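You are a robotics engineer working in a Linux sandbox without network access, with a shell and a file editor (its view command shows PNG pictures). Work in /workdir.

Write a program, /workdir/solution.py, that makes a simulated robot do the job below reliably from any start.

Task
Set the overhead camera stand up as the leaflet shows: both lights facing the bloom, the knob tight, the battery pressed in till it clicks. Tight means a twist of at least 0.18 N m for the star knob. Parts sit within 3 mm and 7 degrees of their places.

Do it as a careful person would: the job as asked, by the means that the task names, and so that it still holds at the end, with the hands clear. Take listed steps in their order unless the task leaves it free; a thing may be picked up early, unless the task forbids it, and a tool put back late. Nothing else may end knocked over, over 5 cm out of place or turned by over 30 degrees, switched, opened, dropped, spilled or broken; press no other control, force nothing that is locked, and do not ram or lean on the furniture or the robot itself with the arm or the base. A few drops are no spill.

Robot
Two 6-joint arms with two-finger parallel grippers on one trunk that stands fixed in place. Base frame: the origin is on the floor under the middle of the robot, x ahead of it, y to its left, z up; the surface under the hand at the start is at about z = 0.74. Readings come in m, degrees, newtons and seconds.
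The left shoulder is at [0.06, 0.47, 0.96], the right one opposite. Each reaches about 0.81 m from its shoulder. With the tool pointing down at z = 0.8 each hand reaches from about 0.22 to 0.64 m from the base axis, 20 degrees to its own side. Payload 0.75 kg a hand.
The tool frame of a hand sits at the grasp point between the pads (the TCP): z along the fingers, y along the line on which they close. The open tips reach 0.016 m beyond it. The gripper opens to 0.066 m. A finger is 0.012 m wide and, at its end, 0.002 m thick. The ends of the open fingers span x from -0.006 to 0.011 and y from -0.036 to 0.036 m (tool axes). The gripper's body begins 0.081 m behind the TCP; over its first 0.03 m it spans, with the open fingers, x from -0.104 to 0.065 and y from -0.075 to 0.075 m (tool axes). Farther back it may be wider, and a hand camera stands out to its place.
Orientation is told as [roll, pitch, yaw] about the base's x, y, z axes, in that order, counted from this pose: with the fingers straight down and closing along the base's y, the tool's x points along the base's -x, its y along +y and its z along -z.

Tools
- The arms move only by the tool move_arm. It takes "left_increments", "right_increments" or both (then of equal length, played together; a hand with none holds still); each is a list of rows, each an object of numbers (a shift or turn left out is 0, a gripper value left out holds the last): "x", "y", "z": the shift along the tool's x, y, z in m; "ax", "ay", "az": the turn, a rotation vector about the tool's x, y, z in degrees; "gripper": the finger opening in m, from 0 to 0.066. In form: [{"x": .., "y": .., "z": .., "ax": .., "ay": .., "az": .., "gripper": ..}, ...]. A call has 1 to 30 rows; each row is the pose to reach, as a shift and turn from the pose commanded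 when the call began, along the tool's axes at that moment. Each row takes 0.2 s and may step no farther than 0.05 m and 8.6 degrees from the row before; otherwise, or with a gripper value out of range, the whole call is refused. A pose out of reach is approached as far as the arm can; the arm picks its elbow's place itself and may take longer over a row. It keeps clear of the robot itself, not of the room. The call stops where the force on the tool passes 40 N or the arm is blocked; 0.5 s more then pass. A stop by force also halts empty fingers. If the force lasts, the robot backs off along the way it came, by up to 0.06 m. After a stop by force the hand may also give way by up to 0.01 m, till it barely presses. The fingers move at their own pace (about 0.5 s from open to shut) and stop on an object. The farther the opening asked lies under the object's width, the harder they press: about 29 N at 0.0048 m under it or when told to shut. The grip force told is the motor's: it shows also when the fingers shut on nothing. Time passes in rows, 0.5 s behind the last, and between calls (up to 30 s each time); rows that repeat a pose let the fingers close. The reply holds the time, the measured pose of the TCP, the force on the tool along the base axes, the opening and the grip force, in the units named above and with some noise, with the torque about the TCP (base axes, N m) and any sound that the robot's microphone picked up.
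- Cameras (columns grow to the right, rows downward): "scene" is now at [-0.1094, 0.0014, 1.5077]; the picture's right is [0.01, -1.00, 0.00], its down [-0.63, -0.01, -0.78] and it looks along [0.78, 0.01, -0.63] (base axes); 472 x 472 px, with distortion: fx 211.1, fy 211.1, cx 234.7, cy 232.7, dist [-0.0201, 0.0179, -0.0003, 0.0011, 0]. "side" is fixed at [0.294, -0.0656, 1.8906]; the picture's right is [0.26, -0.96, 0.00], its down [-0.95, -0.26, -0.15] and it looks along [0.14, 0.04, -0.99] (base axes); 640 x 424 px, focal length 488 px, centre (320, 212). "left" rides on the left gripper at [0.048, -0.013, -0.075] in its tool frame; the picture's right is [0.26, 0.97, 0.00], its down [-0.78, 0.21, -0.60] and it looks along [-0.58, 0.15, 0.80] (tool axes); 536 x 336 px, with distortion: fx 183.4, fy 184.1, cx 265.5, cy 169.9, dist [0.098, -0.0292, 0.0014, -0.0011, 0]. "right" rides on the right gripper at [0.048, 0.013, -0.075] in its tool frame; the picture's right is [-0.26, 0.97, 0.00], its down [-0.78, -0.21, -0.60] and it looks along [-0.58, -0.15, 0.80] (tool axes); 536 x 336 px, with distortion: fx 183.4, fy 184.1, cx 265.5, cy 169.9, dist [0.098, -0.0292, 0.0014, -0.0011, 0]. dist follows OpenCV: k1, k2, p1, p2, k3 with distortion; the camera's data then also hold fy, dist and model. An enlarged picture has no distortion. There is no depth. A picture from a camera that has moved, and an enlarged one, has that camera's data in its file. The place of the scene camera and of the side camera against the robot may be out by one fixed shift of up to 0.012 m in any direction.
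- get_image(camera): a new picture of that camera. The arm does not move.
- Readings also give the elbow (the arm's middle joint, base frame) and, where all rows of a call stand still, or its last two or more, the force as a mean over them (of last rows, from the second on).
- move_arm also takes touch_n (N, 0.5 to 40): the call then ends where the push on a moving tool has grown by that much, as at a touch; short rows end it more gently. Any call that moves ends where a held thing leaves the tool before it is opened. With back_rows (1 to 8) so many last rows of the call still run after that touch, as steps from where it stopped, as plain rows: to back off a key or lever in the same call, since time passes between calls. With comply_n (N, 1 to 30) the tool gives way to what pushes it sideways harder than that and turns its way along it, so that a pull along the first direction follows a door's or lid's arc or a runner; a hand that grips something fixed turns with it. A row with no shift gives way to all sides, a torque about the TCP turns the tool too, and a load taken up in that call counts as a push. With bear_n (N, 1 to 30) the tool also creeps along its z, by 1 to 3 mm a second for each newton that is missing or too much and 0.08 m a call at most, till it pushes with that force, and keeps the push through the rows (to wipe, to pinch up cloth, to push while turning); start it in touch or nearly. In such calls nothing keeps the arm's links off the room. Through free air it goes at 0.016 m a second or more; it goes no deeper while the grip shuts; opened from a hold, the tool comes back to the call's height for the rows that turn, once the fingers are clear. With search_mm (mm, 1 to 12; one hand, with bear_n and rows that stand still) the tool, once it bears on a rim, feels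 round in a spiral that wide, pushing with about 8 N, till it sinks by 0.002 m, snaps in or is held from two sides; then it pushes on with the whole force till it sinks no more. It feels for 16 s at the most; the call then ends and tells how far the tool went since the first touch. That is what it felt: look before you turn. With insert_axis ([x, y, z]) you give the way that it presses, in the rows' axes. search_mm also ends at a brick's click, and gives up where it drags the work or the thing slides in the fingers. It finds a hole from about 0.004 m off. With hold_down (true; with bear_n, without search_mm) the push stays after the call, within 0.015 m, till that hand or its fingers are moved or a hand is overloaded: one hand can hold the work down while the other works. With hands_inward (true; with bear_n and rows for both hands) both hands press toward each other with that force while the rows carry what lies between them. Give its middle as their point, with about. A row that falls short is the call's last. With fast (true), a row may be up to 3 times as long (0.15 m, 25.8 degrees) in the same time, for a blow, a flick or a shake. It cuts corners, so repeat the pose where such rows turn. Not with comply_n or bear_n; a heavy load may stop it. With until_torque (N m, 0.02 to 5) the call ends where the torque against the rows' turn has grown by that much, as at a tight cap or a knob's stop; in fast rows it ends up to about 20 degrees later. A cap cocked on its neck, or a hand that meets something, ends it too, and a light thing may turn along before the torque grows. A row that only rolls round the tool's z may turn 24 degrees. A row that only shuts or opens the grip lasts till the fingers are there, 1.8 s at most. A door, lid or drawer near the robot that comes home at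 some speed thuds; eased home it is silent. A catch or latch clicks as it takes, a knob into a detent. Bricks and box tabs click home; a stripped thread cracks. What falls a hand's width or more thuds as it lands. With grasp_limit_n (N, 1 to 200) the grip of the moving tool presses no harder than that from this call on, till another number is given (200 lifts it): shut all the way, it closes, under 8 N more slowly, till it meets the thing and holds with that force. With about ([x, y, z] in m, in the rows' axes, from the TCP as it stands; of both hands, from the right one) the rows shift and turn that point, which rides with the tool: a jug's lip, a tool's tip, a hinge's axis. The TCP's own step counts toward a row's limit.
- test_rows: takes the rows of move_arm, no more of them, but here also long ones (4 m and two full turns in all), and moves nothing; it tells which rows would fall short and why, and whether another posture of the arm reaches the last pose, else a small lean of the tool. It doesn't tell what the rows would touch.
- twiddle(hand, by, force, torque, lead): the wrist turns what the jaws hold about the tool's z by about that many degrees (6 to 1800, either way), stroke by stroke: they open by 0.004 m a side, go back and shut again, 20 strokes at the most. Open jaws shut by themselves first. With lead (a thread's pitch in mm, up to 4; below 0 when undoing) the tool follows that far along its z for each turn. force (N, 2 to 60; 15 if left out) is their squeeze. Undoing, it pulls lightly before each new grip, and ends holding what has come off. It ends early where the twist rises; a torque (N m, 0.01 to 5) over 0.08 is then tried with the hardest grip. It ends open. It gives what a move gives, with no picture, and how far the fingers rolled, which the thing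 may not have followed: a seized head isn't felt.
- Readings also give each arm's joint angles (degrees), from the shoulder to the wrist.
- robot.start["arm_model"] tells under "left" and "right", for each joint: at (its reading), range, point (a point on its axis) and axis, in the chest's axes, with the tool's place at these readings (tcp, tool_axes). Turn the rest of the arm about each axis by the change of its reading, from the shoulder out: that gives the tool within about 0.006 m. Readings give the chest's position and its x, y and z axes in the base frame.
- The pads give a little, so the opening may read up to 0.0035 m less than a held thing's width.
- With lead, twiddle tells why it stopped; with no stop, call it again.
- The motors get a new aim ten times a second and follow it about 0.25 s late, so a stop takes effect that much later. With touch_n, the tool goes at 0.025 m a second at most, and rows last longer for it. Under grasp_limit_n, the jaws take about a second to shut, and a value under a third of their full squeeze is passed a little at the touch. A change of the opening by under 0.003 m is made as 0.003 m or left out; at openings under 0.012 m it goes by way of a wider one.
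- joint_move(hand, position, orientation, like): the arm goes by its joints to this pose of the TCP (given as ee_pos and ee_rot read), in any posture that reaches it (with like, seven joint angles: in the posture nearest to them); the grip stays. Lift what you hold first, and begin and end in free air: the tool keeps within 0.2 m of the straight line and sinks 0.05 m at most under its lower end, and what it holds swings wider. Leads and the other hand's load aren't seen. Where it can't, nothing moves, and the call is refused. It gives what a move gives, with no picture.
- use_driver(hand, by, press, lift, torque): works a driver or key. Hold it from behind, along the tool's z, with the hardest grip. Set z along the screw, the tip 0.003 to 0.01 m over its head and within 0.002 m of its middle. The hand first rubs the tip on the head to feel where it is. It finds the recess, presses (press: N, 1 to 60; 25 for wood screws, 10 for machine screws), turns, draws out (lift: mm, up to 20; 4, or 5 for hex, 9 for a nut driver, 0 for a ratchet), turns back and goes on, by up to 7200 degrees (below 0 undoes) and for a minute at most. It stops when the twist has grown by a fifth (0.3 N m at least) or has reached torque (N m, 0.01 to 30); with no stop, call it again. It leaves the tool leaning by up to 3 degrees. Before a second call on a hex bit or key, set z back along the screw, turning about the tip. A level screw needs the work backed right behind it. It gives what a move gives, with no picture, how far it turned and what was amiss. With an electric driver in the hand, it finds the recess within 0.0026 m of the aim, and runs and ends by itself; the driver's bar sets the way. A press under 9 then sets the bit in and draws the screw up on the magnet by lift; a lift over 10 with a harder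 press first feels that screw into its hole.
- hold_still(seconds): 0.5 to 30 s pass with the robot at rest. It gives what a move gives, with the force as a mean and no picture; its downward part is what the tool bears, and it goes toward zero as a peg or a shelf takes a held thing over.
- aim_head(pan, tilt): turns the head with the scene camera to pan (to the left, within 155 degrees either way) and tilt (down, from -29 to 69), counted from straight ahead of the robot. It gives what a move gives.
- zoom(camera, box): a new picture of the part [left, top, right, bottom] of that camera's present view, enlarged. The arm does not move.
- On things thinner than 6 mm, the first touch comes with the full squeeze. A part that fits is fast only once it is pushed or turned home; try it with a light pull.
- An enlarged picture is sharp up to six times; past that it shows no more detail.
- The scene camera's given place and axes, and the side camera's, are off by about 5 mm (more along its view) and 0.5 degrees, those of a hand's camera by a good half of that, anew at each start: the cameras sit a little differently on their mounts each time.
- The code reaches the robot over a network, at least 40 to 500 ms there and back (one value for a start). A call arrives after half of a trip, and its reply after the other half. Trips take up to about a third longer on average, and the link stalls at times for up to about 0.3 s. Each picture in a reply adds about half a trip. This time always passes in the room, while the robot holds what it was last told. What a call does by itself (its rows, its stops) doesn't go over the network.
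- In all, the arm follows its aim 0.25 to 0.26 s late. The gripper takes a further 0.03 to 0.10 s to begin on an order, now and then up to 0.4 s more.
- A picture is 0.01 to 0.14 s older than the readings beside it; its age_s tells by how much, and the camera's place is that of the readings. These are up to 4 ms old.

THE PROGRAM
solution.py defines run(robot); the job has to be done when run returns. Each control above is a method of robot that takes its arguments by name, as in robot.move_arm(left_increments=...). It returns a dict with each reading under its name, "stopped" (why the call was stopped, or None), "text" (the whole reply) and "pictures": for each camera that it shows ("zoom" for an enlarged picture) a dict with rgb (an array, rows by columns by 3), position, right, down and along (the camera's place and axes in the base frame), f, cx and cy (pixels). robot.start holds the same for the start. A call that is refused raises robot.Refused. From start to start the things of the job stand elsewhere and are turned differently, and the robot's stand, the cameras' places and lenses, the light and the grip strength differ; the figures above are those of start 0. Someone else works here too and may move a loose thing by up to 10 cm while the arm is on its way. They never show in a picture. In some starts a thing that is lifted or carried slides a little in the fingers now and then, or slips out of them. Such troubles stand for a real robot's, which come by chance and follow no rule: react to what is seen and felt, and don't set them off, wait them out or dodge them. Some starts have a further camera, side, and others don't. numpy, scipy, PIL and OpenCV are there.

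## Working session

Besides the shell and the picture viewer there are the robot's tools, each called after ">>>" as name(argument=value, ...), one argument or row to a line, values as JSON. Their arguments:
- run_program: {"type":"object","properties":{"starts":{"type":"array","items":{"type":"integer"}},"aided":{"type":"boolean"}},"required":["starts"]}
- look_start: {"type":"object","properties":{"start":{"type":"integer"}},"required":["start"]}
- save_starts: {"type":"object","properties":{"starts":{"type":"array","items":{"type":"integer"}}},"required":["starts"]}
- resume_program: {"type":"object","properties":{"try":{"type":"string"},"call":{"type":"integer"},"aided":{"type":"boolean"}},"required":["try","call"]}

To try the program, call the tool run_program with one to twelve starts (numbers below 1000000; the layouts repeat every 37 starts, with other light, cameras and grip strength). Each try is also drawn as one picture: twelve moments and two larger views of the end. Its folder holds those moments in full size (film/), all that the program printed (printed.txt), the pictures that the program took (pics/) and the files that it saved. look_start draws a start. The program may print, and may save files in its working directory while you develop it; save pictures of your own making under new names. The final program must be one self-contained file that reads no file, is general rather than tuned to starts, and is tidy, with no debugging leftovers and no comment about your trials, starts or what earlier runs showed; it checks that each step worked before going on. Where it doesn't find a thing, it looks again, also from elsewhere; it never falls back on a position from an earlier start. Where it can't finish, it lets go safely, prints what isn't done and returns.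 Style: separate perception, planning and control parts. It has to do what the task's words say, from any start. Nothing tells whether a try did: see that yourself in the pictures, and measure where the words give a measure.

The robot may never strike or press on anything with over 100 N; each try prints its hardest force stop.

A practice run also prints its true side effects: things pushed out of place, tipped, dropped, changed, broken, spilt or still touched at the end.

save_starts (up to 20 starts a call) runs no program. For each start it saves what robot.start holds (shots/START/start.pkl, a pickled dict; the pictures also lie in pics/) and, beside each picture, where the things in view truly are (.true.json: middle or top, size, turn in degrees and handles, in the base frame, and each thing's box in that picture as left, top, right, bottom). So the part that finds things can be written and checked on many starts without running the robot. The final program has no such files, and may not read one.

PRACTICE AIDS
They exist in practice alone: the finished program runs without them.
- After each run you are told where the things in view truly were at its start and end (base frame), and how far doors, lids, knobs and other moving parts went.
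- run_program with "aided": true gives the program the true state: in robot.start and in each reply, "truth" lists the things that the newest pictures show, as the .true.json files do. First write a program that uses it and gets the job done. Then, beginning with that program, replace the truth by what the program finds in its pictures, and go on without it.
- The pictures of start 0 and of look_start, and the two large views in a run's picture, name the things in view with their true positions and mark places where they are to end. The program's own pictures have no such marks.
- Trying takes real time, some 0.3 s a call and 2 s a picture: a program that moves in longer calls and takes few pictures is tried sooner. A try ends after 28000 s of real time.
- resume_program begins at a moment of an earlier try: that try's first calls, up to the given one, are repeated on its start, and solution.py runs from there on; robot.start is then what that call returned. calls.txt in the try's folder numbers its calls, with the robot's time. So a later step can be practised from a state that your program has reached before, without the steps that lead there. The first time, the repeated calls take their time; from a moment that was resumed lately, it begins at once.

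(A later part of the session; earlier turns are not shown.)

>>> run_program(
  starts=[356,357,358,359,360,361,362,363],
)

```text
start 356: the program ran to its end; ended at 1601 s after 865 calls; force stops 0; side effects: none; picture: runs/069_start356/film.png
truly, at the start (base frame, m): camera stand base middle [0.474, -0.018, 0.762], turned 15.0 degrees; turntable plinth middle [0.305, 0.215, 0.768], turned -90.0 degrees; sample bloom middle [0.305, 0.3, 0.769], turned -90.0 degrees; mini panel light middle [0.412, -0.489, 0.756], turned 90.0 degrees; mini panel light middle [0.563, -0.443, 0.748], turned -102.0 degrees; square column middle [0.485, 0.25, 0.845], turned -90.0 degrees; boom arm middle [0.464, 0.415, 0.771], turned -1.0 degrees; counterweight middle [0.406, 0.205, 0.768], turned -122.0 degrees; cube camera middle [0.334, -0.285, 0.767], turned -90.0 degrees; microphone middle [0.262, -0.509, 0.75], turned 178.0 degrees; star knob middle [0.318, 0.433, 0.755], turned -177.0 degrees; camera battery middle [0.406, -0.403, 0.765], turned 72.0 degrees; camera gear board middle [0.4, -0.339, 0.753], turned -90.0 degrees; stand parts board middle [0.405, 0.29, 0.764], turned -90.0 degrees; camera stand leaflet middle [0.754, -0.333, 0.873], turned -96.0 degrees
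truly, at the end (base frame, m): camera stand base middle [0.365, -0.002, 0.762], turned -15.0 degrees; turntable plinth middle [0.354, -0.04, 0.76], turned -174.0 degrees; sample bloom middle [0.354, -0.04, 0.781], turned -2.0 degrees; mini panel light middle [0.446, -0.066, 0.799], turned 165.0 degrees; mini panel light middle [0.263, -0.015, 0.799], turned -16.0 degrees; square column middle [0.383, 0.06, 0.837], turned -105.0 degrees; boom arm middle [0.375, 0.033, 0.914], turned -16.0 degrees; counterweight middle [0.398, 0.113, 0.923], turned -113.0 degrees; cube camera middle [0.353, -0.042, 0.919], turned -15.0 degrees; microphone middle [0.368, 0.009, 0.93], turned 45.0 degrees; star knob middle [0.382, 0.059, 0.925], turned -2.0 degrees; camera battery middle [0.353, -0.042, 0.942], turned 165.0 degrees
Setback: the counterweight is not in its place.
The stand is set up.

start 357: the program ran to its end; ended at 1858 s after 871 calls; force stops 0; side effects: none; picture: runs/069_start357/film.png
truly, at the start (base frame, m): camera stand base middle [0.471, 0.0, 0.762], turned 54.0 degrees; turntable plinth middle [0.305, 0.265, 0.768], turned -90.0 degrees; sample bloom middle [0.305, 0.35, 0.769], turned -90.0 degrees; mini panel light middle [0.289, -0.564, 0.787], turned 166.0 degrees; mini panel light middle [0.481, -0.466, 0.748], turned 6.0 degrees; square column middle [0.485, 0.3, 0.845], turned -90.0 degrees; boom arm middle [0.329, 0.458, 0.772], turned -64.0 degrees; counterweight middle [0.39, 0.311, 0.768], turned 137.0 degrees; cube camera middle [0.377, -0.47, 0.763], turned 92.0 degrees; microphone middle [0.33, -0.37, 0.777], turned -90.0 degrees; star knob middle [0.542, 0.253, 0.771], turned -80.0 degrees; camera battery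 middle [0.46, -0.334, 0.765], turned -3.0 degrees; camera gear board middle [0.405, -0.3, 0.753], turned -90.0 degrees; stand parts board middle [0.405, 0.34, 0.764], turned -90.0 degrees
truly, at the end (base frame, m): camera stand base middle [0.367, 0.011, 0.762], turned -23.0 degrees; turntable plinth middle [0.351, -0.026, 0.76], turned -6.0 degrees; sample bloom middle [0.351, -0.025, 0.781], turned -31.0 degrees; mini panel light middle [0.264, 0.011, 0.799], turned -23.0 degrees; mini panel light middle [0.438, -0.064, 0.799], turned 157.0 degrees; square column middle [0.393, 0.069, 0.837], turned -114.0 degrees; boom arm middle [0.382, 0.044, 0.914], turned -24.0 degrees; counterweight middle [0.415, 0.12, 0.923], turned 120.0 degrees; cube camera middle [0.349, -0.027, 0.92], turned 156.0 degrees; microphone middle [0.371, 0.021, 0.93], turned 179.0 degrees; star knob middle [0.393, 0.069, 0.925], turned 46.0 degrees; camera battery middle [0.349, -0.028, 0.942], turned 157.0 degrees
Setback: the base is not where it was.
The stand is set up.

start 358: the program ran to its end; ended at 1909 s after 914 calls; force stops 0; side effects: none; picture: runs/069_start358/film.png
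truly, at the start (base frame, m): camera stand base middle [0.515, 0.086, 0.762], turned -169.0 degrees; turntable plinth middle [0.36, 0.366, 0.768], turned -88.0 degrees; sample bloom middle [0.357, 0.451, 0.769], turned -88.0 degrees; mini panel light middle [0.389, -0.413, 0.748], turned -175.0 degrees; mini panel light middle [0.525, -0.542, 0.751], turned 173.0 degrees; square column middle [0.539, 0.406, 0.845], turned -88.0 degrees; boom arm middle [0.409, 0.579, 0.768], turned -114.0 degrees; counterweight middle [0.626, 0.367, 0.757], turned 91.0 degrees; cube camera middle [0.309, -0.334, 0.765], turned 47.0 degrees; microphone middle [0.396, -0.389, 0.753], turned -57.0 degrees; star knob middle [0.455, 0.463, 0.771], turned -55.0 degrees; camera battery middle [0.48, -0.249, 0.765], turned -140.0 degrees; camera gear board middle [0.455, -0.25, 0.753], turned -90.0 degrees; stand parts board middle [0.457, 0.444, 0.764], turned -88.0 degrees
truly, at the end (base frame, m): camera stand base middle [0.363, -0.012, 0.762], turned -3.0 degrees; turntable plinth middle [0.36, -0.051, 0.76], turned 23.0 degrees; sample bloom middle [0.36, -0.051, 0.781], turned -33.0 degrees; mini panel light middle [0.265, -0.046, 0.799], turned -3.0 degrees; mini panel light middle [0.456, -0.057, 0.799], turned 177.0 degrees; square column middle [0.366, 0.053, 0.837], turned 87.0 degrees; boom arm middle [0.364, 0.025, 0.914], turned -4.0 degrees; counterweight middle [0.371, 0.108, 0.922], turned 64.0 degrees; cube camera middle [0.359, -0.052, 0.92], turned 176.0 degrees; microphone middle [0.362, 0.0, 0.931], turned 39.0 degrees; star knob middle [0.366, 0.052, 0.925], turned 6.0 degrees; camera battery middle [0.359, -0.052, 0.943], turned 176.0 degrees
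The stand is set up.

start 359: the program ran to its end; ended at 1794 s after 970 calls; force stops 0; side effects: none; picture: runs/069_start359/film.png
truly, at the start (base frame, m): camera stand base middle [0.497, -0.082, 0.762], turned -167.0 degrees; turntable plinth middle [0.359, 0.22, 0.768], turned -89.0 degrees; sample bloom middle [0.357, 0.305, 0.769], turned -89.0 degrees; mini panel light middle [0.566, -0.283, 0.791], turned -90.0 degrees; mini panel light middle [0.445, -0.458, 0.766], turned 94.0 degrees; square column middle [0.538, 0.259, 0.845], turned -89.0 degrees; boom arm middle [0.436, 0.426, 0.77], turned 71.0 degrees; counterweight middle [0.425, 0.201, 0.768], turned 2.0 degrees; cube camera middle [0.351, -0.311, 0.765], turned 35.0 degrees; microphone middle [0.311, -0.505, 0.75], turned 121.0 degrees; star knob middle [0.432, 0.252, 0.771], turned 174.0 degrees; camera battery middle [0.609, -0.395, 0.765], turned 73.0 degrees; camera gear board middle [0.497, -0.344, 0.753], turned -90.0 degrees; stand parts board middle [0.457, 0.297, 0.764], turned -89.0 degrees
truly, at the end (base frame, m): camera stand base middle [0.367, -0.01, 0.762], turned -5.0 degrees; turntable plinth middle [0.363, -0.051, 0.76], turned -57.0 degrees; sample bloom middle [0.363, -0.051, 0.781], turned 158.0 degrees; mini panel light middle [0.457, -0.059, 0.799], turned 175.0 degrees; mini panel light middle [0.269, -0.042, 0.799], turned -5.0 degrees; square column middle [0.372, 0.054, 0.837], turned -5.0 degrees; boom arm middle [0.369, 0.026, 0.914], turned -6.0 degrees; counterweight middle [0.377, 0.109, 0.922], turned 18.0 degrees; cube camera middle [0.362, -0.052, 0.92], turned -6.0 degrees; microphone middle [0.367, 0.001, 0.931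], turned 57.0 degrees; star knob middle [0.372, 0.053, 0.925], turned -116.0 degrees; camera battery middle [0.362, -0.052, 0.943], turned 174.0 degrees
Setback: a move of the right arm was refused.
Setback: the right arm stopped in row 6 (right hand): the held thing left the tool; the commanded pose is now the measured one.
The stand is set up.

start 360: the program ran to its end; ended at 1584 s after 877 calls; force stops 0; side effects: none; picture: runs/069_start360/film.png
truly, at the start (base frame, m): camera stand base middle [0.509, -0.011, 0.762], turned -76.0 degrees; turntable plinth middle [0.362, 0.273, 0.768], turned -86.0 degrees; sample bloom middle [0.357, 0.358, 0.769], turned -86.0 degrees; mini panel light middle [0.513, -0.471, 0.748], turned -57.0 degrees; mini panel light middle [0.406, -0.468, 0.748], turned 18.0 degrees; square column middle [0.539, 0.319, 0.845], turned -86.0 degrees; boom arm middle [0.449, 0.434, 0.772], turned -86.0 degrees; counterweight middle [0.62, 0.31, 0.757], turned -86.0 degrees; cube camera middle [0.281, -0.353, 0.758], turned 93.0 degrees; microphone middle [0.402, -0.434, 0.75], turned -82.0 degrees; star knob middle [0.454, 0.378, 0.771], turned 19.0 degrees; camera battery middle [0.472, -0.27, 0.765], turned 100.0 degrees; camera gear board middle [0.465, -0.291, 0.753], turned -89.0 degrees; stand parts board middle [0.457, 0.354, 0.764], turned -86.0 degrees
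truly, at the end (base frame, m): camera stand base middle [0.371, -0.013, 0.762], turned -6.0 degrees; turntable plinth middle [0.367, -0.053, 0.76], turned -45.0 degrees; sample bloom middle [0.367, -0.052, 0.781], turned 11.0 degrees; mini panel light middle [0.462, -0.062, 0.799], turned 174.0 degrees; mini panel light middle [0.273, -0.044, 0.799], turned -6.0 degrees; square column middle [0.378, 0.051, 0.837], turned -96.0 degrees; boom arm middle [0.374, 0.023, 0.914], turned -7.0 degrees; counterweight middle [0.384, 0.105, 0.923], turned -57.0 degrees; cube camera middle [0.365, -0.054, 0.92], turned -7.0 degrees; microphone middle [0.371, -0.002, 0.93], turned 167.0 degrees; star knob middle [0.377, 0.05, 0.925], turned 67.0 degrees; camera battery middle [0.365, -0.054, 0.942], turned 173.0 degrees
Setback: the column is not in its place.
The stand is set up.

start 361: the program ran to its end; ended at 1933 s after 1060 calls; force stops 0; side effects: none; picture: runs/069_start361/film.png
truly, at the start (base frame, m): camera stand base middle [0.478, 0.019, 0.762], turned -177.0 degrees; turntable plinth middle [0.305, 0.265, 0.768], turned -90.0 degrees; sample bloom middle [0.305, 0.35, 0.769], turned -90.0 degrees; mini panel light middle [0.501, -0.362, 0.766], turned -92.0 degrees; mini panel light middle [0.313, -0.459, 0.748], turned -153.0 degrees; square column middle [0.485, 0.3, 0.845], turned -90.0 degrees; boom arm middle [0.377, 0.457, 0.772], turned -88.0 degrees; counterweight middle [0.543, 0.365, 0.768], turned -101.0 degrees; cube camera middle [0.407, -0.455, 0.763], turned -105.0 degrees; microphone middle [0.276, -0.193, 0.75], turned 19.0 degrees; star knob middle [0.385, 0.345, 0.771], turned -90.0 degrees; camera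 battery middle [0.45, -0.342, 0.765], turned -66.0 degrees; camera gear board middle [0.445, -0.257, 0.753], turned -91.0 degrees; stand parts board middle [0.405, 0.34, 0.764], turned -90.0 degrees
truly, at the end (base frame, m): camera stand base middle [0.373, 0.034, 0.762], turned -36.0 degrees; turntable plinth middle [0.35, 0.001, 0.76], turned -176.0 degrees; sample bloom middle [0.349, 0.002, 0.781], turned -51.0 degrees; mini panel light middle [0.427, -0.054, 0.799], turned 144.0 degrees; mini panel light middle [0.273, 0.057, 0.799], turned -36.0 degrees; square column middle [0.411, 0.086, 0.837], turned -126.0 degrees; boom arm middle [0.394, 0.063, 0.914], turned -36.0 degrees; counterweight middle [0.443, 0.131, 0.922], turned -130.0 degrees; cube camera middle [0.349, 0.0, 0.92], turned 143.0 degrees; microphone middle [0.38, 0.043, 0.931], turned -129.0 degrees; star knob middle [0.411, 0.085, 0.925], turned -27.0 degrees; camera battery middle [0.349, 0.0, 0.943], turned 144.0 degrees
Setback: the base is not where it was.
Setback: the left arm stopped in row 6 (left hand): the held thing left the tool; the commanded pose is now the measured one.
The stand is set up.

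start 362: the program ran to its end; ended at 1917 s after 956 calls; force stops 0; side effects: none; picture: runs/069_start362/film.png
truly, at the start (base frame, m): camera stand base middle [0.464, -0.067, 0.762], turned 18.0 degrees; turntable plinth middle [0.305, 0.165, 0.768], turned -90.0 degrees; sample bloom middle [0.305, 0.25, 0.769], turned -90.0 degrees; mini panel light middle [0.475, -0.34, 0.791], turned -90.0 degrees; mini panel light middle [0.508, -0.624, 0.763], turned 142.0 degrees; square column middle [0.485, 0.2, 0.845], turned -90.0 degrees; boom arm middle [0.403, 0.32, 0.772], turned -90.0 degrees; counterweight middle [0.358, 0.389, 0.75], turned -152.0 degrees; cube camera middle [0.34, -0.345, 0.767], turned -90.0 degrees; microphone middle [0.411, -0.556, 0.751], turned -46.0 degrees; star knob middle [0.541, 0.164, 0.771], turned -174.0 degrees; camera battery middle [0.308, -0.566, 0.747], turned 1.0 degrees; camera gear board middle [0.405, -0.4, 0.753], turned -90.0 degrees; stand parts board middle [0.405, 0.24, 0.764], turned -90.0 degrees
truly, at the end (base frame, m): camera stand base middle [0.344, -0.021, 0.762], turned -4.0 degrees; turntable plinth middle [0.34, -0.061, 0.76], turned -153.0 degrees; sample bloom middle [0.34, -0.061, 0.781], turned 10.0 degrees; mini panel light middle [0.435, -0.069, 0.799], turned 175.0 degrees; mini panel light middle [0.246, -0.054, 0.799], turned -4.0 degrees; square column middle [0.349, 0.043, 0.837], turned -5.0 degrees; boom arm middle [0.346, 0.016, 0.914], turned -6.0 degrees; counterweight middle [0.354, 0.099, 0.922], turned -53.0 degrees; cube camera middle [0.338, -0.062, 0.921], turned -6.0 degrees; microphone middle [0.343, -0.009, 0.931], turned 70.0 degrees;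 star knob middle [0.348, 0.043, 0.925], turned -115.0 degrees; camera battery middle [0.338, -0.062, 0.943], turned 174.0 degrees; camera gear board middle [0.405, -0.4, 0.753], turned -90.0 degrees
Setback: the left arm stopped in row 6 (left hand): the held thing left the tool; the commanded pose is now the measured one.
Setback: the left arm stopped in row 6 (left hand): the held thing left the tool; the commanded pose is now the measured one.
The stand is set up.

start 363: the program ran to its end; ended at 2204 s after 1153 calls; force stops 0; side effects: none; picture: runs/069_start363/film.png
truly, at the start (base frame, m): camera stand base middle [0.533, 0.015, 0.762], turned -11.0 degrees; turntable plinth middle [0.361, 0.401, 0.768], turned 89.0 degrees; sample bloom middle [0.396, 0.335, 0.769], turned -74.0 degrees; mini panel light middle [0.587, -0.234, 0.791], turned -90.0 degrees; mini panel light middle [0.387, -0.46, 0.748], turned 156.0 degrees; square column middle [0.583, 0.337, 0.845], turned -74.0 degrees; boom arm middle [0.462, 0.45, 0.772], turned 33.0 degrees; counterweight middle [0.523, 0.247, 0.768], turned 40.0 degrees; cube camera middle [0.452, -0.238, 0.767], turned -90.0 degrees; microphone middle [0.521, -0.459, 0.75], turned -147.0 degrees; star knob middle [0.627, 0.465, 0.755], turned 121.0 degrees; camera battery middle [0.341, -0.266, 0.747], turned -95.0 degrees; camera gear board middle [0.517, -0.293, 0.753], turned -90.0 degrees
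truly, at the end (base frame, m): camera stand base middle [0.39, -0.011, 0.761], turned -2.0 degrees; turntable plinth middle [0.389, -0.051, 0.759], turned -53.0 degrees; sample bloom middle [0.388, -0.051, 0.78], turned -44.0 degrees; mini panel light middle [0.484, -0.054, 0.799], turned 179.0 degrees; mini panel light middle [0.294, -0.048, 0.797], turned -2.0 degrees; square column middle [0.391, 0.053, 0.836], turned -92.0 degrees; boom arm middle [0.389, 0.025, 0.913], turned -3.0 degrees; counterweight middle [0.393, 0.108, 0.921], turned -3.0 degrees; cube camera middle [0.386, -0.053, 0.919], turned -3.0 degrees; microphone middle [0.387, 0.0, 0.929], turned 66.0 degrees; star knob middle [0.39, 0.053, 0.924], turned 69.0 degrees; camera battery middle [0.385, -0.053, 0.942], turned -3.0 degrees
Setback: the plinth does not go in.
Setback: the light is not in its place.
Setback: the counterweight is not where it was.
The stand is set up.
```

>>> run_program(
  starts=[364,365,366,367,368,369,370,371],
)

```text
start 364: the program ran to its end; ended at 1716 s after 871 calls; force stops 0; side effects: none; picture: runs/070_start364/film.png
truly, at the start (base frame, m): camera stand base middle [0.518, -0.011, 0.762], turned 33.0 degrees; turntable plinth middle [0.352, 0.226, 0.768], turned -89.0 degrees; sample bloom middle [0.35, 0.311, 0.769], turned -89.0 degrees; mini panel light middle [0.348, -0.339, 0.781], turned 136.0 degrees; mini panel light middle [0.406, -0.269, 0.774], turned 32.0 degrees; square column middle [0.531, 0.264, 0.845], turned -89.0 degrees; boom arm middle [0.425, 0.387, 0.772], turned -93.0 degrees; counterweight middle [0.427, 0.227, 0.768], turned -89.0 degrees; cube camera middle [0.499, -0.465, 0.764], turned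 -70.0 degrees; microphone middle [0.351, -0.482, 0.751], turned -97.0 degrees; star knob middle [0.41, 0.304, 0.771], turned 10.0 degrees; camera battery middle [0.381, -0.283, 0.765], turned 132.0 degrees; camera gear board middle [0.462, -0.318, 0.753], turned -87.0 degrees; stand parts board middle [0.45, 0.302, 0.764], turned -89.0 degrees
truly, at the end (base frame, m): camera stand base middle [0.383, -0.005, 0.762], turned -13.0 degrees; turntable plinth middle [0.374, -0.044, 0.76], turned -36.0 degrees; sample bloom middle [0.374, -0.043, 0.781], turned -24.0 degrees; mini panel light middle [0.467, -0.065, 0.799], turned 167.0 degrees; mini panel light middle [0.281, -0.024, 0.799], turned -13.0 degrees; square column middle [0.397, 0.057, 0.837], turned -13.0 degrees; boom arm middle [0.39, 0.03, 0.914], turned -13.0 degrees; counterweight middle [0.409, 0.111, 0.923], turned -93.0 degrees; cube camera middle [0.374, -0.046, 0.92], turned -13.0 degrees; microphone middle [0.385, 0.005, 0.93], turned 54.0 degrees; star knob middle [0.397, 0.056, 0.925], turned 63.0 degrees; camera battery middle [0.374, -0.046, 0.942], turned 167.0 degrees
Setback: the knob is not where it was.
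The stand is set up.

start 365: the program ran to its end; ended at 1534 s after 800 calls; force stops 0; side effects: none; picture: runs/070_start365/film.png
truly, at the start (base frame, m): camera stand base middle [0.524, 0.017, 0.762], turned 16.0 degrees; turntable plinth middle [0.343, 0.318, 0.768], turned -94.0 degrees; sample bloom middle [0.35, 0.403, 0.769], turned -94.0 degrees; mini panel light middle [0.525, -0.19, 0.791], turned -90.0 degrees; mini panel light middle [0.466, -0.407, 0.755], turned 90.0 degrees; square column middle [0.526, 0.339, 0.845], turned -94.0 degrees; boom arm middle [0.452, 0.465, 0.772], turned -94.0 degrees; counterweight middle [0.613, 0.379, 0.757], turned 85.0 degrees; cube camera middle [0.319, -0.402, 0.763], turned -11.0 degrees; microphone middle [0.393, -0.393, 0.75], turned 62.0 degrees; star knob middle [0.429, 0.392, 0.771], turned -94.0 degrees; camera battery middle [0.342, -0.232, 0.765], turned -137.0 degrees; camera gear board middle [0.455, -0.25, 0.753], turned -90.0 degrees; stand parts board middle [0.449, 0.385, 0.764], turned -94.0 degrees
truly, at the end (base frame, m): camera stand base middle [0.367, -0.005, 0.762], turned -7.0 degrees; turntable plinth middle [0.362, -0.044, 0.76], turned 18.0 degrees; sample bloom middle [0.362, -0.044, 0.781], turned -20.0 degrees; mini panel light middle [0.456, -0.056, 0.799], turned 173.0 degrees; mini panel light middle [0.268, -0.033, 0.799], turned -7.0 degrees; square column middle [0.374, 0.059, 0.837], turned 173.0 degrees; boom arm middle [0.371, 0.031, 0.914], turned -7.0 degrees; counterweight middle [0.381, 0.113, 0.922], turned 75.0 degrees; cube camera middle [0.363, -0.046, 0.92], turned 172.0 degrees; microphone middle [0.369, 0.006, 0.931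], turned 75.0 degrees; star knob middle [0.374, 0.058, 0.925], turned -55.0 degrees; camera battery middle [0.362, -0.047, 0.943], turned 172.0 degrees
Setback: the counterweight is not where it was.
The stand is set up.

start 366: the program ran to its end; ended at 1610 s after 866 calls; force stops 0; side effects: none; picture: runs/070_start366/film.png
truly, at the start (base frame, m): camera stand base middle [0.556, 0.058, 0.762], turned 48.0 degrees; turntable plinth middle [0.405, 0.315, 0.768], turned -90.0 degrees; sample bloom middle [0.405, 0.4, 0.769], turned -90.0 degrees; mini panel light middle [0.618, -0.186, 0.791], turned -92.0 degrees; mini panel light middle [0.35, -0.368, 0.748], turned -103.0 degrees; square column middle [0.585, 0.35, 0.845], turned -90.0 degrees; boom arm middle [0.502, 0.47, 0.772], turned -90.0 degrees; counterweight middle [0.483, 0.36, 0.768], turned 38.0 degrees; cube camera middle [0.617, -0.385, 0.764], turned 92.0 degrees; microphone middle [0.544, -0.373, 0.75], turned 75.0 degrees; star knob middle [0.456, 0.532, 0.753], turned -7.0 degrees; camera battery middle [0.452, -0.269, 0.765], turned -89.0 degrees; camera gear board middle [0.545, -0.243, 0.753], turned -92.0 degrees
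truly, at the end (base frame, m): camera stand base middle [0.394, 0.007, 0.762], turned -9.0 degrees; turntable plinth middle [0.388, -0.032, 0.76], turned -70.0 degrees; sample bloom middle [0.388, -0.032, 0.781], turned -43.0 degrees; mini panel light middle [0.481, -0.048, 0.799], turned 171.0 degrees; mini panel light middle [0.294, -0.017, 0.799], turned -9.0 degrees; square column middle [0.404, 0.071, 0.837], turned -99.0 degrees; boom arm middle [0.399, 0.043, 0.914], turned -10.0 degrees; counterweight middle [0.413, 0.125, 0.923], turned 28.0 degrees; cube camera middle [0.386, -0.034, 0.92], turned 170.0 degrees; microphone middle [0.395, 0.019, 0.93], turned 60.0 degrees; star knob middle [0.404, 0.07, 0.925], turned -51.0 degrees; camera battery middle [0.386, -0.034, 0.942], turned 170.0 degrees
The stand is set up.

start 367: the program ran to its end; ended at 1661 s after 953 calls; force stops 0; side effects: none; picture: runs/070_start367/film.png
truly, at the start (base frame, m): camera stand base middle [0.508, -0.004, 0.762], turned -18.0 degrees; turntable plinth middle [0.356, 0.218, 0.768], turned -82.0 degrees; sample bloom middle [0.345, 0.302, 0.769], turned -82.0 degrees; mini panel light middle [0.555, -0.248, 0.791], turned -87.0 degrees; mini panel light middle [0.292, -0.251, 0.748], turned -82.0 degrees; square column middle [0.53, 0.277, 0.845], turned -82.0 degrees; boom arm middle [0.432, 0.385, 0.772], turned -82.0 degrees; counterweight middle [0.418, 0.444, 0.75], turned -4.0 degrees; cube camera middle [0.331, -0.507, 0.763], turned -85.0 degrees; microphone middle [0.506, -0.476, 0.75], turned 95.0 degrees; star knob middle [0.462, 0.213, 0.771], turned -132.0 degrees; camera battery middle [0.585, -0.456, 0.754], turned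 -169.0 degrees; camera gear board middle [0.489, -0.311, 0.753], turned -87.0 degrees; stand parts board middle [0.446, 0.306, 0.764], turned -82.0 degrees; camera stand leaflet middle [0.777, -0.315, 0.873], turned -90.0 degrees
truly, at the end (base frame, m): camera stand base middle [0.367, -0.005, 0.762], turned -7.0 degrees; turntable plinth middle [0.362, -0.045, 0.76], turned 179.0 degrees; sample bloom middle [0.361, -0.044, 0.781], turned 146.0 degrees; mini panel light middle [0.456, -0.056, 0.799], turned 174.0 degrees; mini panel light middle [0.267, -0.034, 0.799], turned -7.0 degrees; square column middle [0.374, 0.058, 0.837], turned -6.0 degrees; boom arm middle [0.37, 0.03, 0.914], turned -7.0 degrees; counterweight middle [0.38, 0.114, 0.923], turned 15.0 degrees; cube camera middle [0.361, -0.046, 0.919], turned 173.0 degrees; microphone middle [0.367, 0.006, 0.93], turned 75.0 degrees; star knob middle [0.373, 0.057, 0.925], turned -57.0 degrees; camera battery middle [0.361, -0.047, 0.942], turned 174.0 degrees
Setback: the plinth or its place does not show.
The stand is set up.

start 368: the program ran to its end; ended at 2049 s after 1062 calls; force stops 0; side effects: none; picture: runs/070_start368/film.png
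truly, at the start (base frame, m): camera stand base middle [0.473, -0.077, 0.762], turned -132.0 degrees; turntable plinth middle [0.325, 0.193, 0.768], turned 61.0 degrees; sample bloom middle [0.351, 0.27, 0.769], turned -87.0 degrees; mini panel light middle [0.548, -0.329, 0.791], turned -95.0 degrees; mini panel light middle [0.659, -0.503, 0.748], turned -49.0 degrees; square column middle [0.533, 0.229, 0.845], turned -87.0 degrees; boom arm middle [0.427, 0.4, 0.769], turned 133.0 degrees; counterweight middle [0.47, 0.165, 0.768], turned 10.0 degrees; cube camera middle [0.474, -0.555, 0.763], turned 12.0 degrees; microphone middle [0.311, -0.537, 0.75], turned -50.0 degrees; star knob middle [0.643, 0.335, 0.755], turned -132.0 degrees; camera battery middle [0.477, -0.292, 0.765], turned 86.0 degrees; camera gear board middle [0.474, -0.383, 0.753], turned -95.0 degrees; stand parts board middle [0.452, 0.265, 0.764], turned -87.0 degrees; camera stand leaflet middle [0.771, -0.328, 0.873], turned -85.0 degrees
truly, at the end (base frame, m): camera stand base middle [0.359, -0.017, 0.762], turned -6.0 degrees; turntable plinth middle [0.355, -0.057, 0.76], turned -168.0 degrees; sample bloom middle [0.355, -0.057, 0.781], turned -50.0 degrees; mini panel light middle [0.449, -0.067, 0.799], turned 174.0 degrees; mini panel light middle [0.26, -0.047, 0.799], turned -6.0 degrees; square column middle [0.365, 0.047, 0.837], turned -96.0 degrees; boom arm middle [0.362, 0.019, 0.914], turned -6.0 degrees; counterweight middle [0.372, 0.101, 0.923], turned -14.0 degrees; cube camera middle [0.353, -0.059, 0.92], turned -6.0 degrees; microphone middle [0.36, -0.006, 0.93], turned 91.0 degrees; star knob middle [0.365, 0.046, 0.925], turned 9.0 degrees; camera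 battery middle [0.353, -0.059, 0.942], turned 174.0 degrees
Setback: the plinth did not come along.
Setback: the plinth is not where it was.
Setback: the column did not come along.
Setback: the left arm stopped in row 9 (left hand): the held thing left the tool; the commanded pose is now the measured one.
The stand is set up.

start 369: the program ran to its end; ended at 1191 s after 682 calls; force stops 0; side effects: rig column on the floor; picture: runs/070_start369/film.png
truly, at the start (base frame, m): camera stand base middle [0.476, -0.013, 0.762], turned -116.0 degrees; turntable plinth middle [0.315, 0.281, 0.768], turned 32.0 degrees; sample bloom middle [0.35, 0.353, 0.769], turned -96.0 degrees; mini panel light middle [0.571, -0.273, 0.791], turned -79.0 degrees; mini panel light middle [0.496, -0.506, 0.754], turned -55.0 degrees; square column middle [0.524, 0.286, 0.845], turned -96.0 degrees; boom arm middle [0.454, 0.413, 0.772], turned -96.0 degrees; counterweight middle [0.445, 0.273, 0.768], turned -142.0 degrees; cube camera middle [0.354, -0.309, 0.764], turned -125.0 degrees; microphone middle [0.386, -0.459, 0.75], turned 20.0 degrees; star knob middle [0.429, 0.34, 0.771], turned -96.0 degrees; camera battery middle [0.606, -0.4, 0.765], turned -30.0 degrees; stand parts board middle [0.449, 0.334, 0.764], turned -96.0 degrees; camera gear board middle [0.514, -0.346, 0.753], turned -79.0 degrees
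truly, at the end (base frame, m): camera stand base middle [0.363, -0.011, 0.763], turned -10.0 degrees; turntable plinth middle [0.357, -0.05, 0.76], turned -124.0 degrees; sample bloom middle [0.357, -0.05, 0.781], turned -26.0 degrees; mini panel light middle [0.45, -0.067, 0.799], turned 170.0 degrees; mini panel light middle [0.263, -0.034, 0.798], turned -10.0 degrees; square column middle [-0.161, 0.519, 0.01], turned -99.0 degrees; boom arm middle [0.439, 0.425, 0.772], turned -94.0 degrees; counterweight middle [0.434, 0.284, 0.768], turned -141.0 degrees; cube camera middle [0.354, -0.309, 0.764], turned -125.0 degrees; microphone middle [0.386, -0.459, 0.75], turned 20.0 degrees; star knob middle [0.417, 0.351, 0.771], turned -94.0 degrees; camera battery middle [0.606, -0.4, 0.765], turned -30.0 degrees
Setback: the column did not come along.
Setback: the column or its place does not show.
Setback: the column is not where it was.
Setback: the column is not where it was.
Setback: the column is not where it was.
Setback: the column is not where it was.
Setback: the column is not where it was.
Setback: the column is not where it was.
Not done: column, boom, knob, counterweight, camera, battery, microphone.

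start 370: the program ran to its end; ended at 1549 s after 832 calls; force stops 0; side effects: none; picture: runs/070_start370/film.png
truly, at the start (base frame, m): camera stand base middle [0.498, 0.038, 0.762], turned 106.0 degrees; turntable plinth middle [0.392, 0.296, 0.768], turned -98.0 degrees; sample bloom middle [0.404, 0.381, 0.769], turned -98.0 degrees; mini panel light middle [0.574, -0.222, 0.791], turned -87.0 degrees; mini panel light middle [0.549, -0.379, 0.766], turned 138.0 degrees; square column middle [0.575, 0.307, 0.845], turned -98.0 degrees; boom arm middle [0.45, 0.462, 0.772], turned 97.0 degrees; counterweight middle [0.476, 0.26, 0.768], turned 136.0 degrees; cube camera middle [0.456, -0.436, 0.763], turned 34.0 degrees; microphone middle [0.368, -0.435, 0.75], turned 82.0 degrees; star knob middle [0.482, 0.365, 0.771], turned -98.0 degrees; camera battery middle [0.508, -0.209, 0.765], turned -107.0 degrees; camera gear board middle [0.507, -0.285, 0.753], turned -87.0 degrees; stand parts board middle [0.501, 0.357, 0.764], turned -98.0 degrees
truly, at the end (base frame, m): camera stand base middle [0.394, -0.005, 0.762], turned -6.0 degrees; turntable plinth middle [0.39, -0.045, 0.76], turned -50.0 degrees; sample bloom middle [0.39, -0.045, 0.781], turned -64.0 degrees; mini panel light middle [0.484, -0.055, 0.799], turned 174.0 degrees; mini panel light middle [0.296, -0.035, 0.799], turned -6.0 degrees; square column middle [0.4, 0.059, 0.837], turned -96.0 degrees; boom arm middle [0.397, 0.031, 0.914], turned -6.0 degrees; counterweight middle [0.406, 0.113, 0.923], turned 107.0 degrees; cube camera middle [0.39, -0.046, 0.92], turned -6.0 degrees; microphone middle [0.394, 0.006, 0.93], turned 78.0 degrees;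 star knob middle [0.4, 0.058, 0.925], turned -55.0 degrees; camera battery middle [0.39, -0.046, 0.943], turned 175.0 degrees
The stand is set up.

start 371: the program ran to its end; ended at 2077 s after 969 calls; force stops 0; side effects: none; picture: runs/070_start371/film.png
truly, at the start (base frame, m): camera stand base middle [0.565, 0.109, 0.762], turned -138.0 degrees; turntable plinth middle [0.401, 0.352, 0.768], turned -84.0 degrees; sample bloom middle [0.392, 0.436, 0.769], turned -84.0 degrees; mini panel light middle [0.372, -0.155, 0.755], turned -176.0 degrees; mini panel light middle [0.499, -0.403, 0.748], turned 50.0 degrees; square column middle [0.576, 0.404, 0.845], turned -84.0 degrees; boom arm middle [0.436, 0.585, 0.768], turned 159.0 degrees; counterweight middle [0.534, 0.339, 0.768], turned -89.0 degrees; cube camera middle [0.481, -0.146, 0.767], turned -85.0 degrees; microphone middle [0.393, -0.386, 0.75], turned -74.0 degrees; star knob middle [0.499, 0.404, 0.771], turned -121.0 degrees; camera battery middle [0.356, -0.421, 0.747], turned 7.0 degrees; camera gear board middle [0.549, -0.197, 0.753], turned -86.0 degrees; stand parts board middle [0.493, 0.436, 0.764], turned -84.0 degrees
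truly, at the end (base frame, m): camera stand base middle [0.387, 0.005, 0.761], turned 0.0 degrees; turntable plinth middle [0.387, -0.035, 0.759], turned 153.0 degrees; sample bloom middle [0.387, -0.035, 0.78], turned -16.0 degrees; mini panel light middle [0.482, -0.035, 0.799], turned 180.0 degrees; mini panel light middle [0.292, -0.035, 0.797], turned 0.0 degrees; square column middle [0.386, 0.069, 0.836], turned -90.0 degrees; boom arm middle [0.385, 0.042, 0.913], turned -1.0 degrees; counterweight middle [0.386, 0.125, 0.921], turned -114.0 degrees; cube camera middle [0.384, -0.036, 0.919], turned 0.0 degrees; microphone middle [0.384, 0.017, 0.93], turned 78.0 degrees; star knob middle [0.385, 0.069, 0.924], turned -49.0 degrees; camera battery middle [0.384, -0.036, 0.942], turned 179.0 degrees
Setback: the battery is not where it was.
The stand is set up.
```

View /workdir/runs/070_start369/film.png

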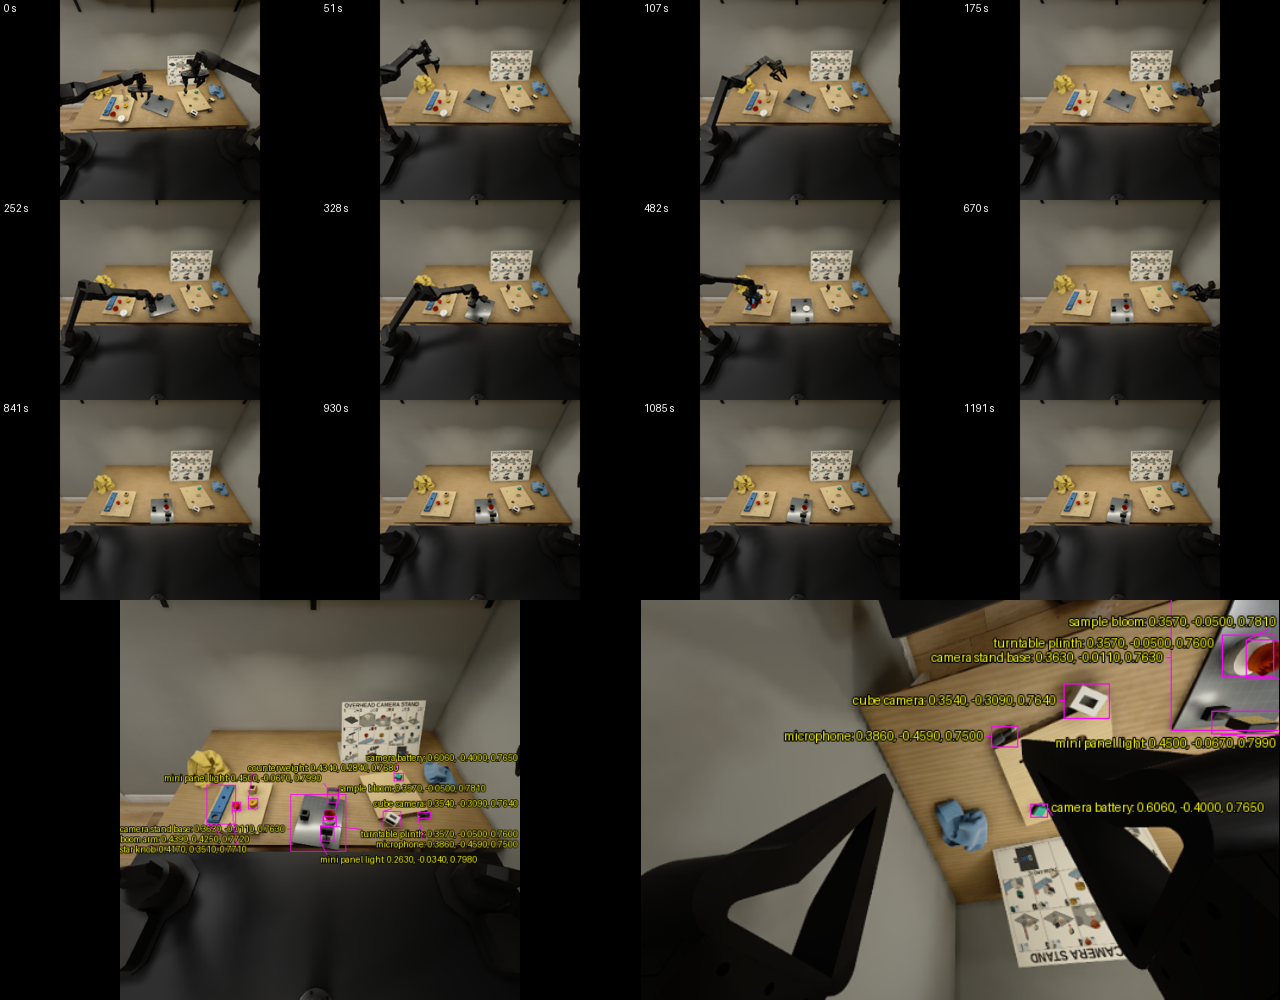

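```bash
cd /workdir; cat dev/zz.py; ls runs/070_start369; ls runs/070_start369/pics | wc -l; wc -l runs/070_start369/calls.txt; grep -n -i "thud\|left the tool\|sound\|click" runs/070_start369/calls.txt | head; head -5 runs/070_start369/calls.txt | cut -c1-200; head -c 600 runs/070_start369/moves.txt
```

```text
import cv2,numpy as np,sys
a,b=sys.argv[1].split('/'); d=f'/workdir/runs/{int(a):03d}_start{b}/pics/'
ims=[]
for n in sys.argv[2:]:
    im=cv2.imread(f'{d}{int(n):03d}_zoom.png'); s=min(480/im.shape[1],300/im.shape[0]); im=cv2.resize(im,None,fx=s,fy=s)[:300,:480]; im=(255*(im/255.)**0.7).astype('u1')
    im=np.pad(im,((0,300-im.shape[0]),(0,480-im.shape[1]),(0,0))); cv2.putText(im,str(n),(4,18),0,0.6,(0,255,255),2); ims.append(im)
while len(ims)%3: ims.append(0*ims[0])
cv2.imwrite('/tmp/a.png',np.vstack([np.hstack(ims[i:i+3]) for i in range(0,len(ims),3)]))
calls.txt
film
film.png
pics
printed.txt
solution.py
772
682 runs/070_start369/calls.txt
1 0.8 s joint_move
2 1.7 s joint_move
3 5.0 s move_arm
4 9.3 s move_arm
5 10.5 s aim_headhead: cannot open 'runs/070_start369/moves.txt' for reading: No such file or directory
```

```bash
cd /workdir; awk '$2>740 && $2<935' runs/070_start369/calls.txt | awk '{printf "%s:%s:%s ", $1,$2,substr($4,1,4)} END{print ""}'; ls runs/070_start369/pics | sed -n '500,530p' | tr '\n' ' '; cat runs/070_start369/pics/$(ls runs/070_start369/pics | grep json | tail -1) | head -c 800
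```

```text
385:741.9:move 386:746.1:move 387:752.3:move 388:752.4:zoom 389:752.6:zoom 390:752.9:zoom 391:753.1:zoom 392:753.5:zoom 393:753.7:zoom 394:755.7:move 395:755.9:zoom 396:756.1:zoom 397:756.3:zoom 398:758.0:move 399:759.5:move 400:761.0:move 401:762.5:move 402:764.3:move 403:770.6:move 404:770.7:zoom 405:771.0:zoom 406:771.2:zoom 407:772.5:move 408:778.8:move 409:779.9:move 410:781.1:move 411:783.6:move 412:783.7:zoom 413:784.0:zoom 414:784.2:zoom 415:791.2:move 416:793.1:move 417:794.4:move 418:799.0:move 419:799.2:zoom 420:803.8:move 421:803.9:zoom 422:809.1:move 423:809.3:zoom 424:816.9:move 425:820.5:move 426:820.7:zoom 427:822.4:move 428:822.6:zoom 429:824.5:move 430:826.0:move 431:829.5:move 432:829.6:zoom 433:829.9:zoom 434:830.4:zoom 435:830.6:zoom 436:830.9:zoom 437:831.1:zoom 438:831.3:zoom 439:831.6:zoom 440:831.8:zoom 441:832.0:zoom 442:832.3:zoom 443:832.5:zoom 444:832.7:zoom 445:832.9:zoom 446:840.9:move 447:842.0:aim_ 448:842.2:get_ 449:842.4:zoom 450:842.6:zoom 451:842.9:zoom 452:843.1:zoom 453:843.3:zoom 454:843.6:zoom 455:843.8:zoom 456:844.0:zoom 457:844.3:zoom 458:844.5:zoom 459:844.7:zoom 460:844.9:zoom 461:855.9:move 462:856.8:join 463:862.7:move 464:862.9:zoom 465:863.1:zoom 466:863.3:zoom 467:863.6:zoom 468:863.8:zoom 469:864.0:zoom 470:866.1:move 471:867.0:join 472:867.1:zoom 473:867.4:zoom 474:867.6:zoom 475:871.3:move 476:872.2:join 477:875.3:move 478:876.2:join 479:879.3:move 480:880.2:join 481:881.8:move 482:883.3:move 483:884.8:move 484:886.2:move 485:887.7:move 486:889.1:move 487:891.0:move 488:892.5:move 489:894.0:move 490:895.5:move 491:897.0:move 492:898.5:move 493:900.3:move 494:906.6:move 495:906.7:zoom 496:907.0:zoom 497:907.2:zoom 498:909.1:move 499:911.7:move 500:911.9:zoom 501:912.1:zoom 502:912.3:zoom 503:912.6:zoom 504:912.8:zoom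 505:913.0:zoom 506:913.3:zoom 507:913.5:zoom 508:913.7:zoom 509:914.0:zoom 510:914.2:zoom 511:914.4:zoom 512:922.8:move 513:928.7:move 514:929.9:aim_ 515:930.0:get_ 516:930.3:zoom 517:930.5:zoom 518:930.7:zoom 519:930.9:zoom 520:931.2:zoom 521:931.4:zoom 522:931.6:zoom 523:931.9:zoom 524:932.1:zoom 525:932.3:zoom 526:932.6:zoom 527:932.8:zoom 
511_zoom.png 512_zoom.json 512_zoom.png 513_zoom.json 513_zoom.png 514_zoom.json 514_zoom.png 517_zoom.json 517_zoom.png 518_zoom.json 518_zoom.png 519_zoom.json 519_zoom.png 541_zoom.json 541_zoom.png 542_zoom.json 542_zoom.png 543_zoom.json 543_zoom.png 546_zoom.json 546_zoom.png 547_zoom.json 547_zoom.png 548_zoom.json 548_zoom.png 549_zoom.json 549_zoom.png 550_zoom.json 550_zoom.png 551_zoom.json 551_zoom.png {"position": [0.3353, -0.0056, 1.0464], "right": [-0.9714, -0.0705, 0.227], "down": [0.0713, 0.8245, 0.5613], "along": [-0.2267, 0.5614, -0.7958], "f": 293.1, "cx": 269.8, "cy": 256.5, "age_s": 0.049}
```

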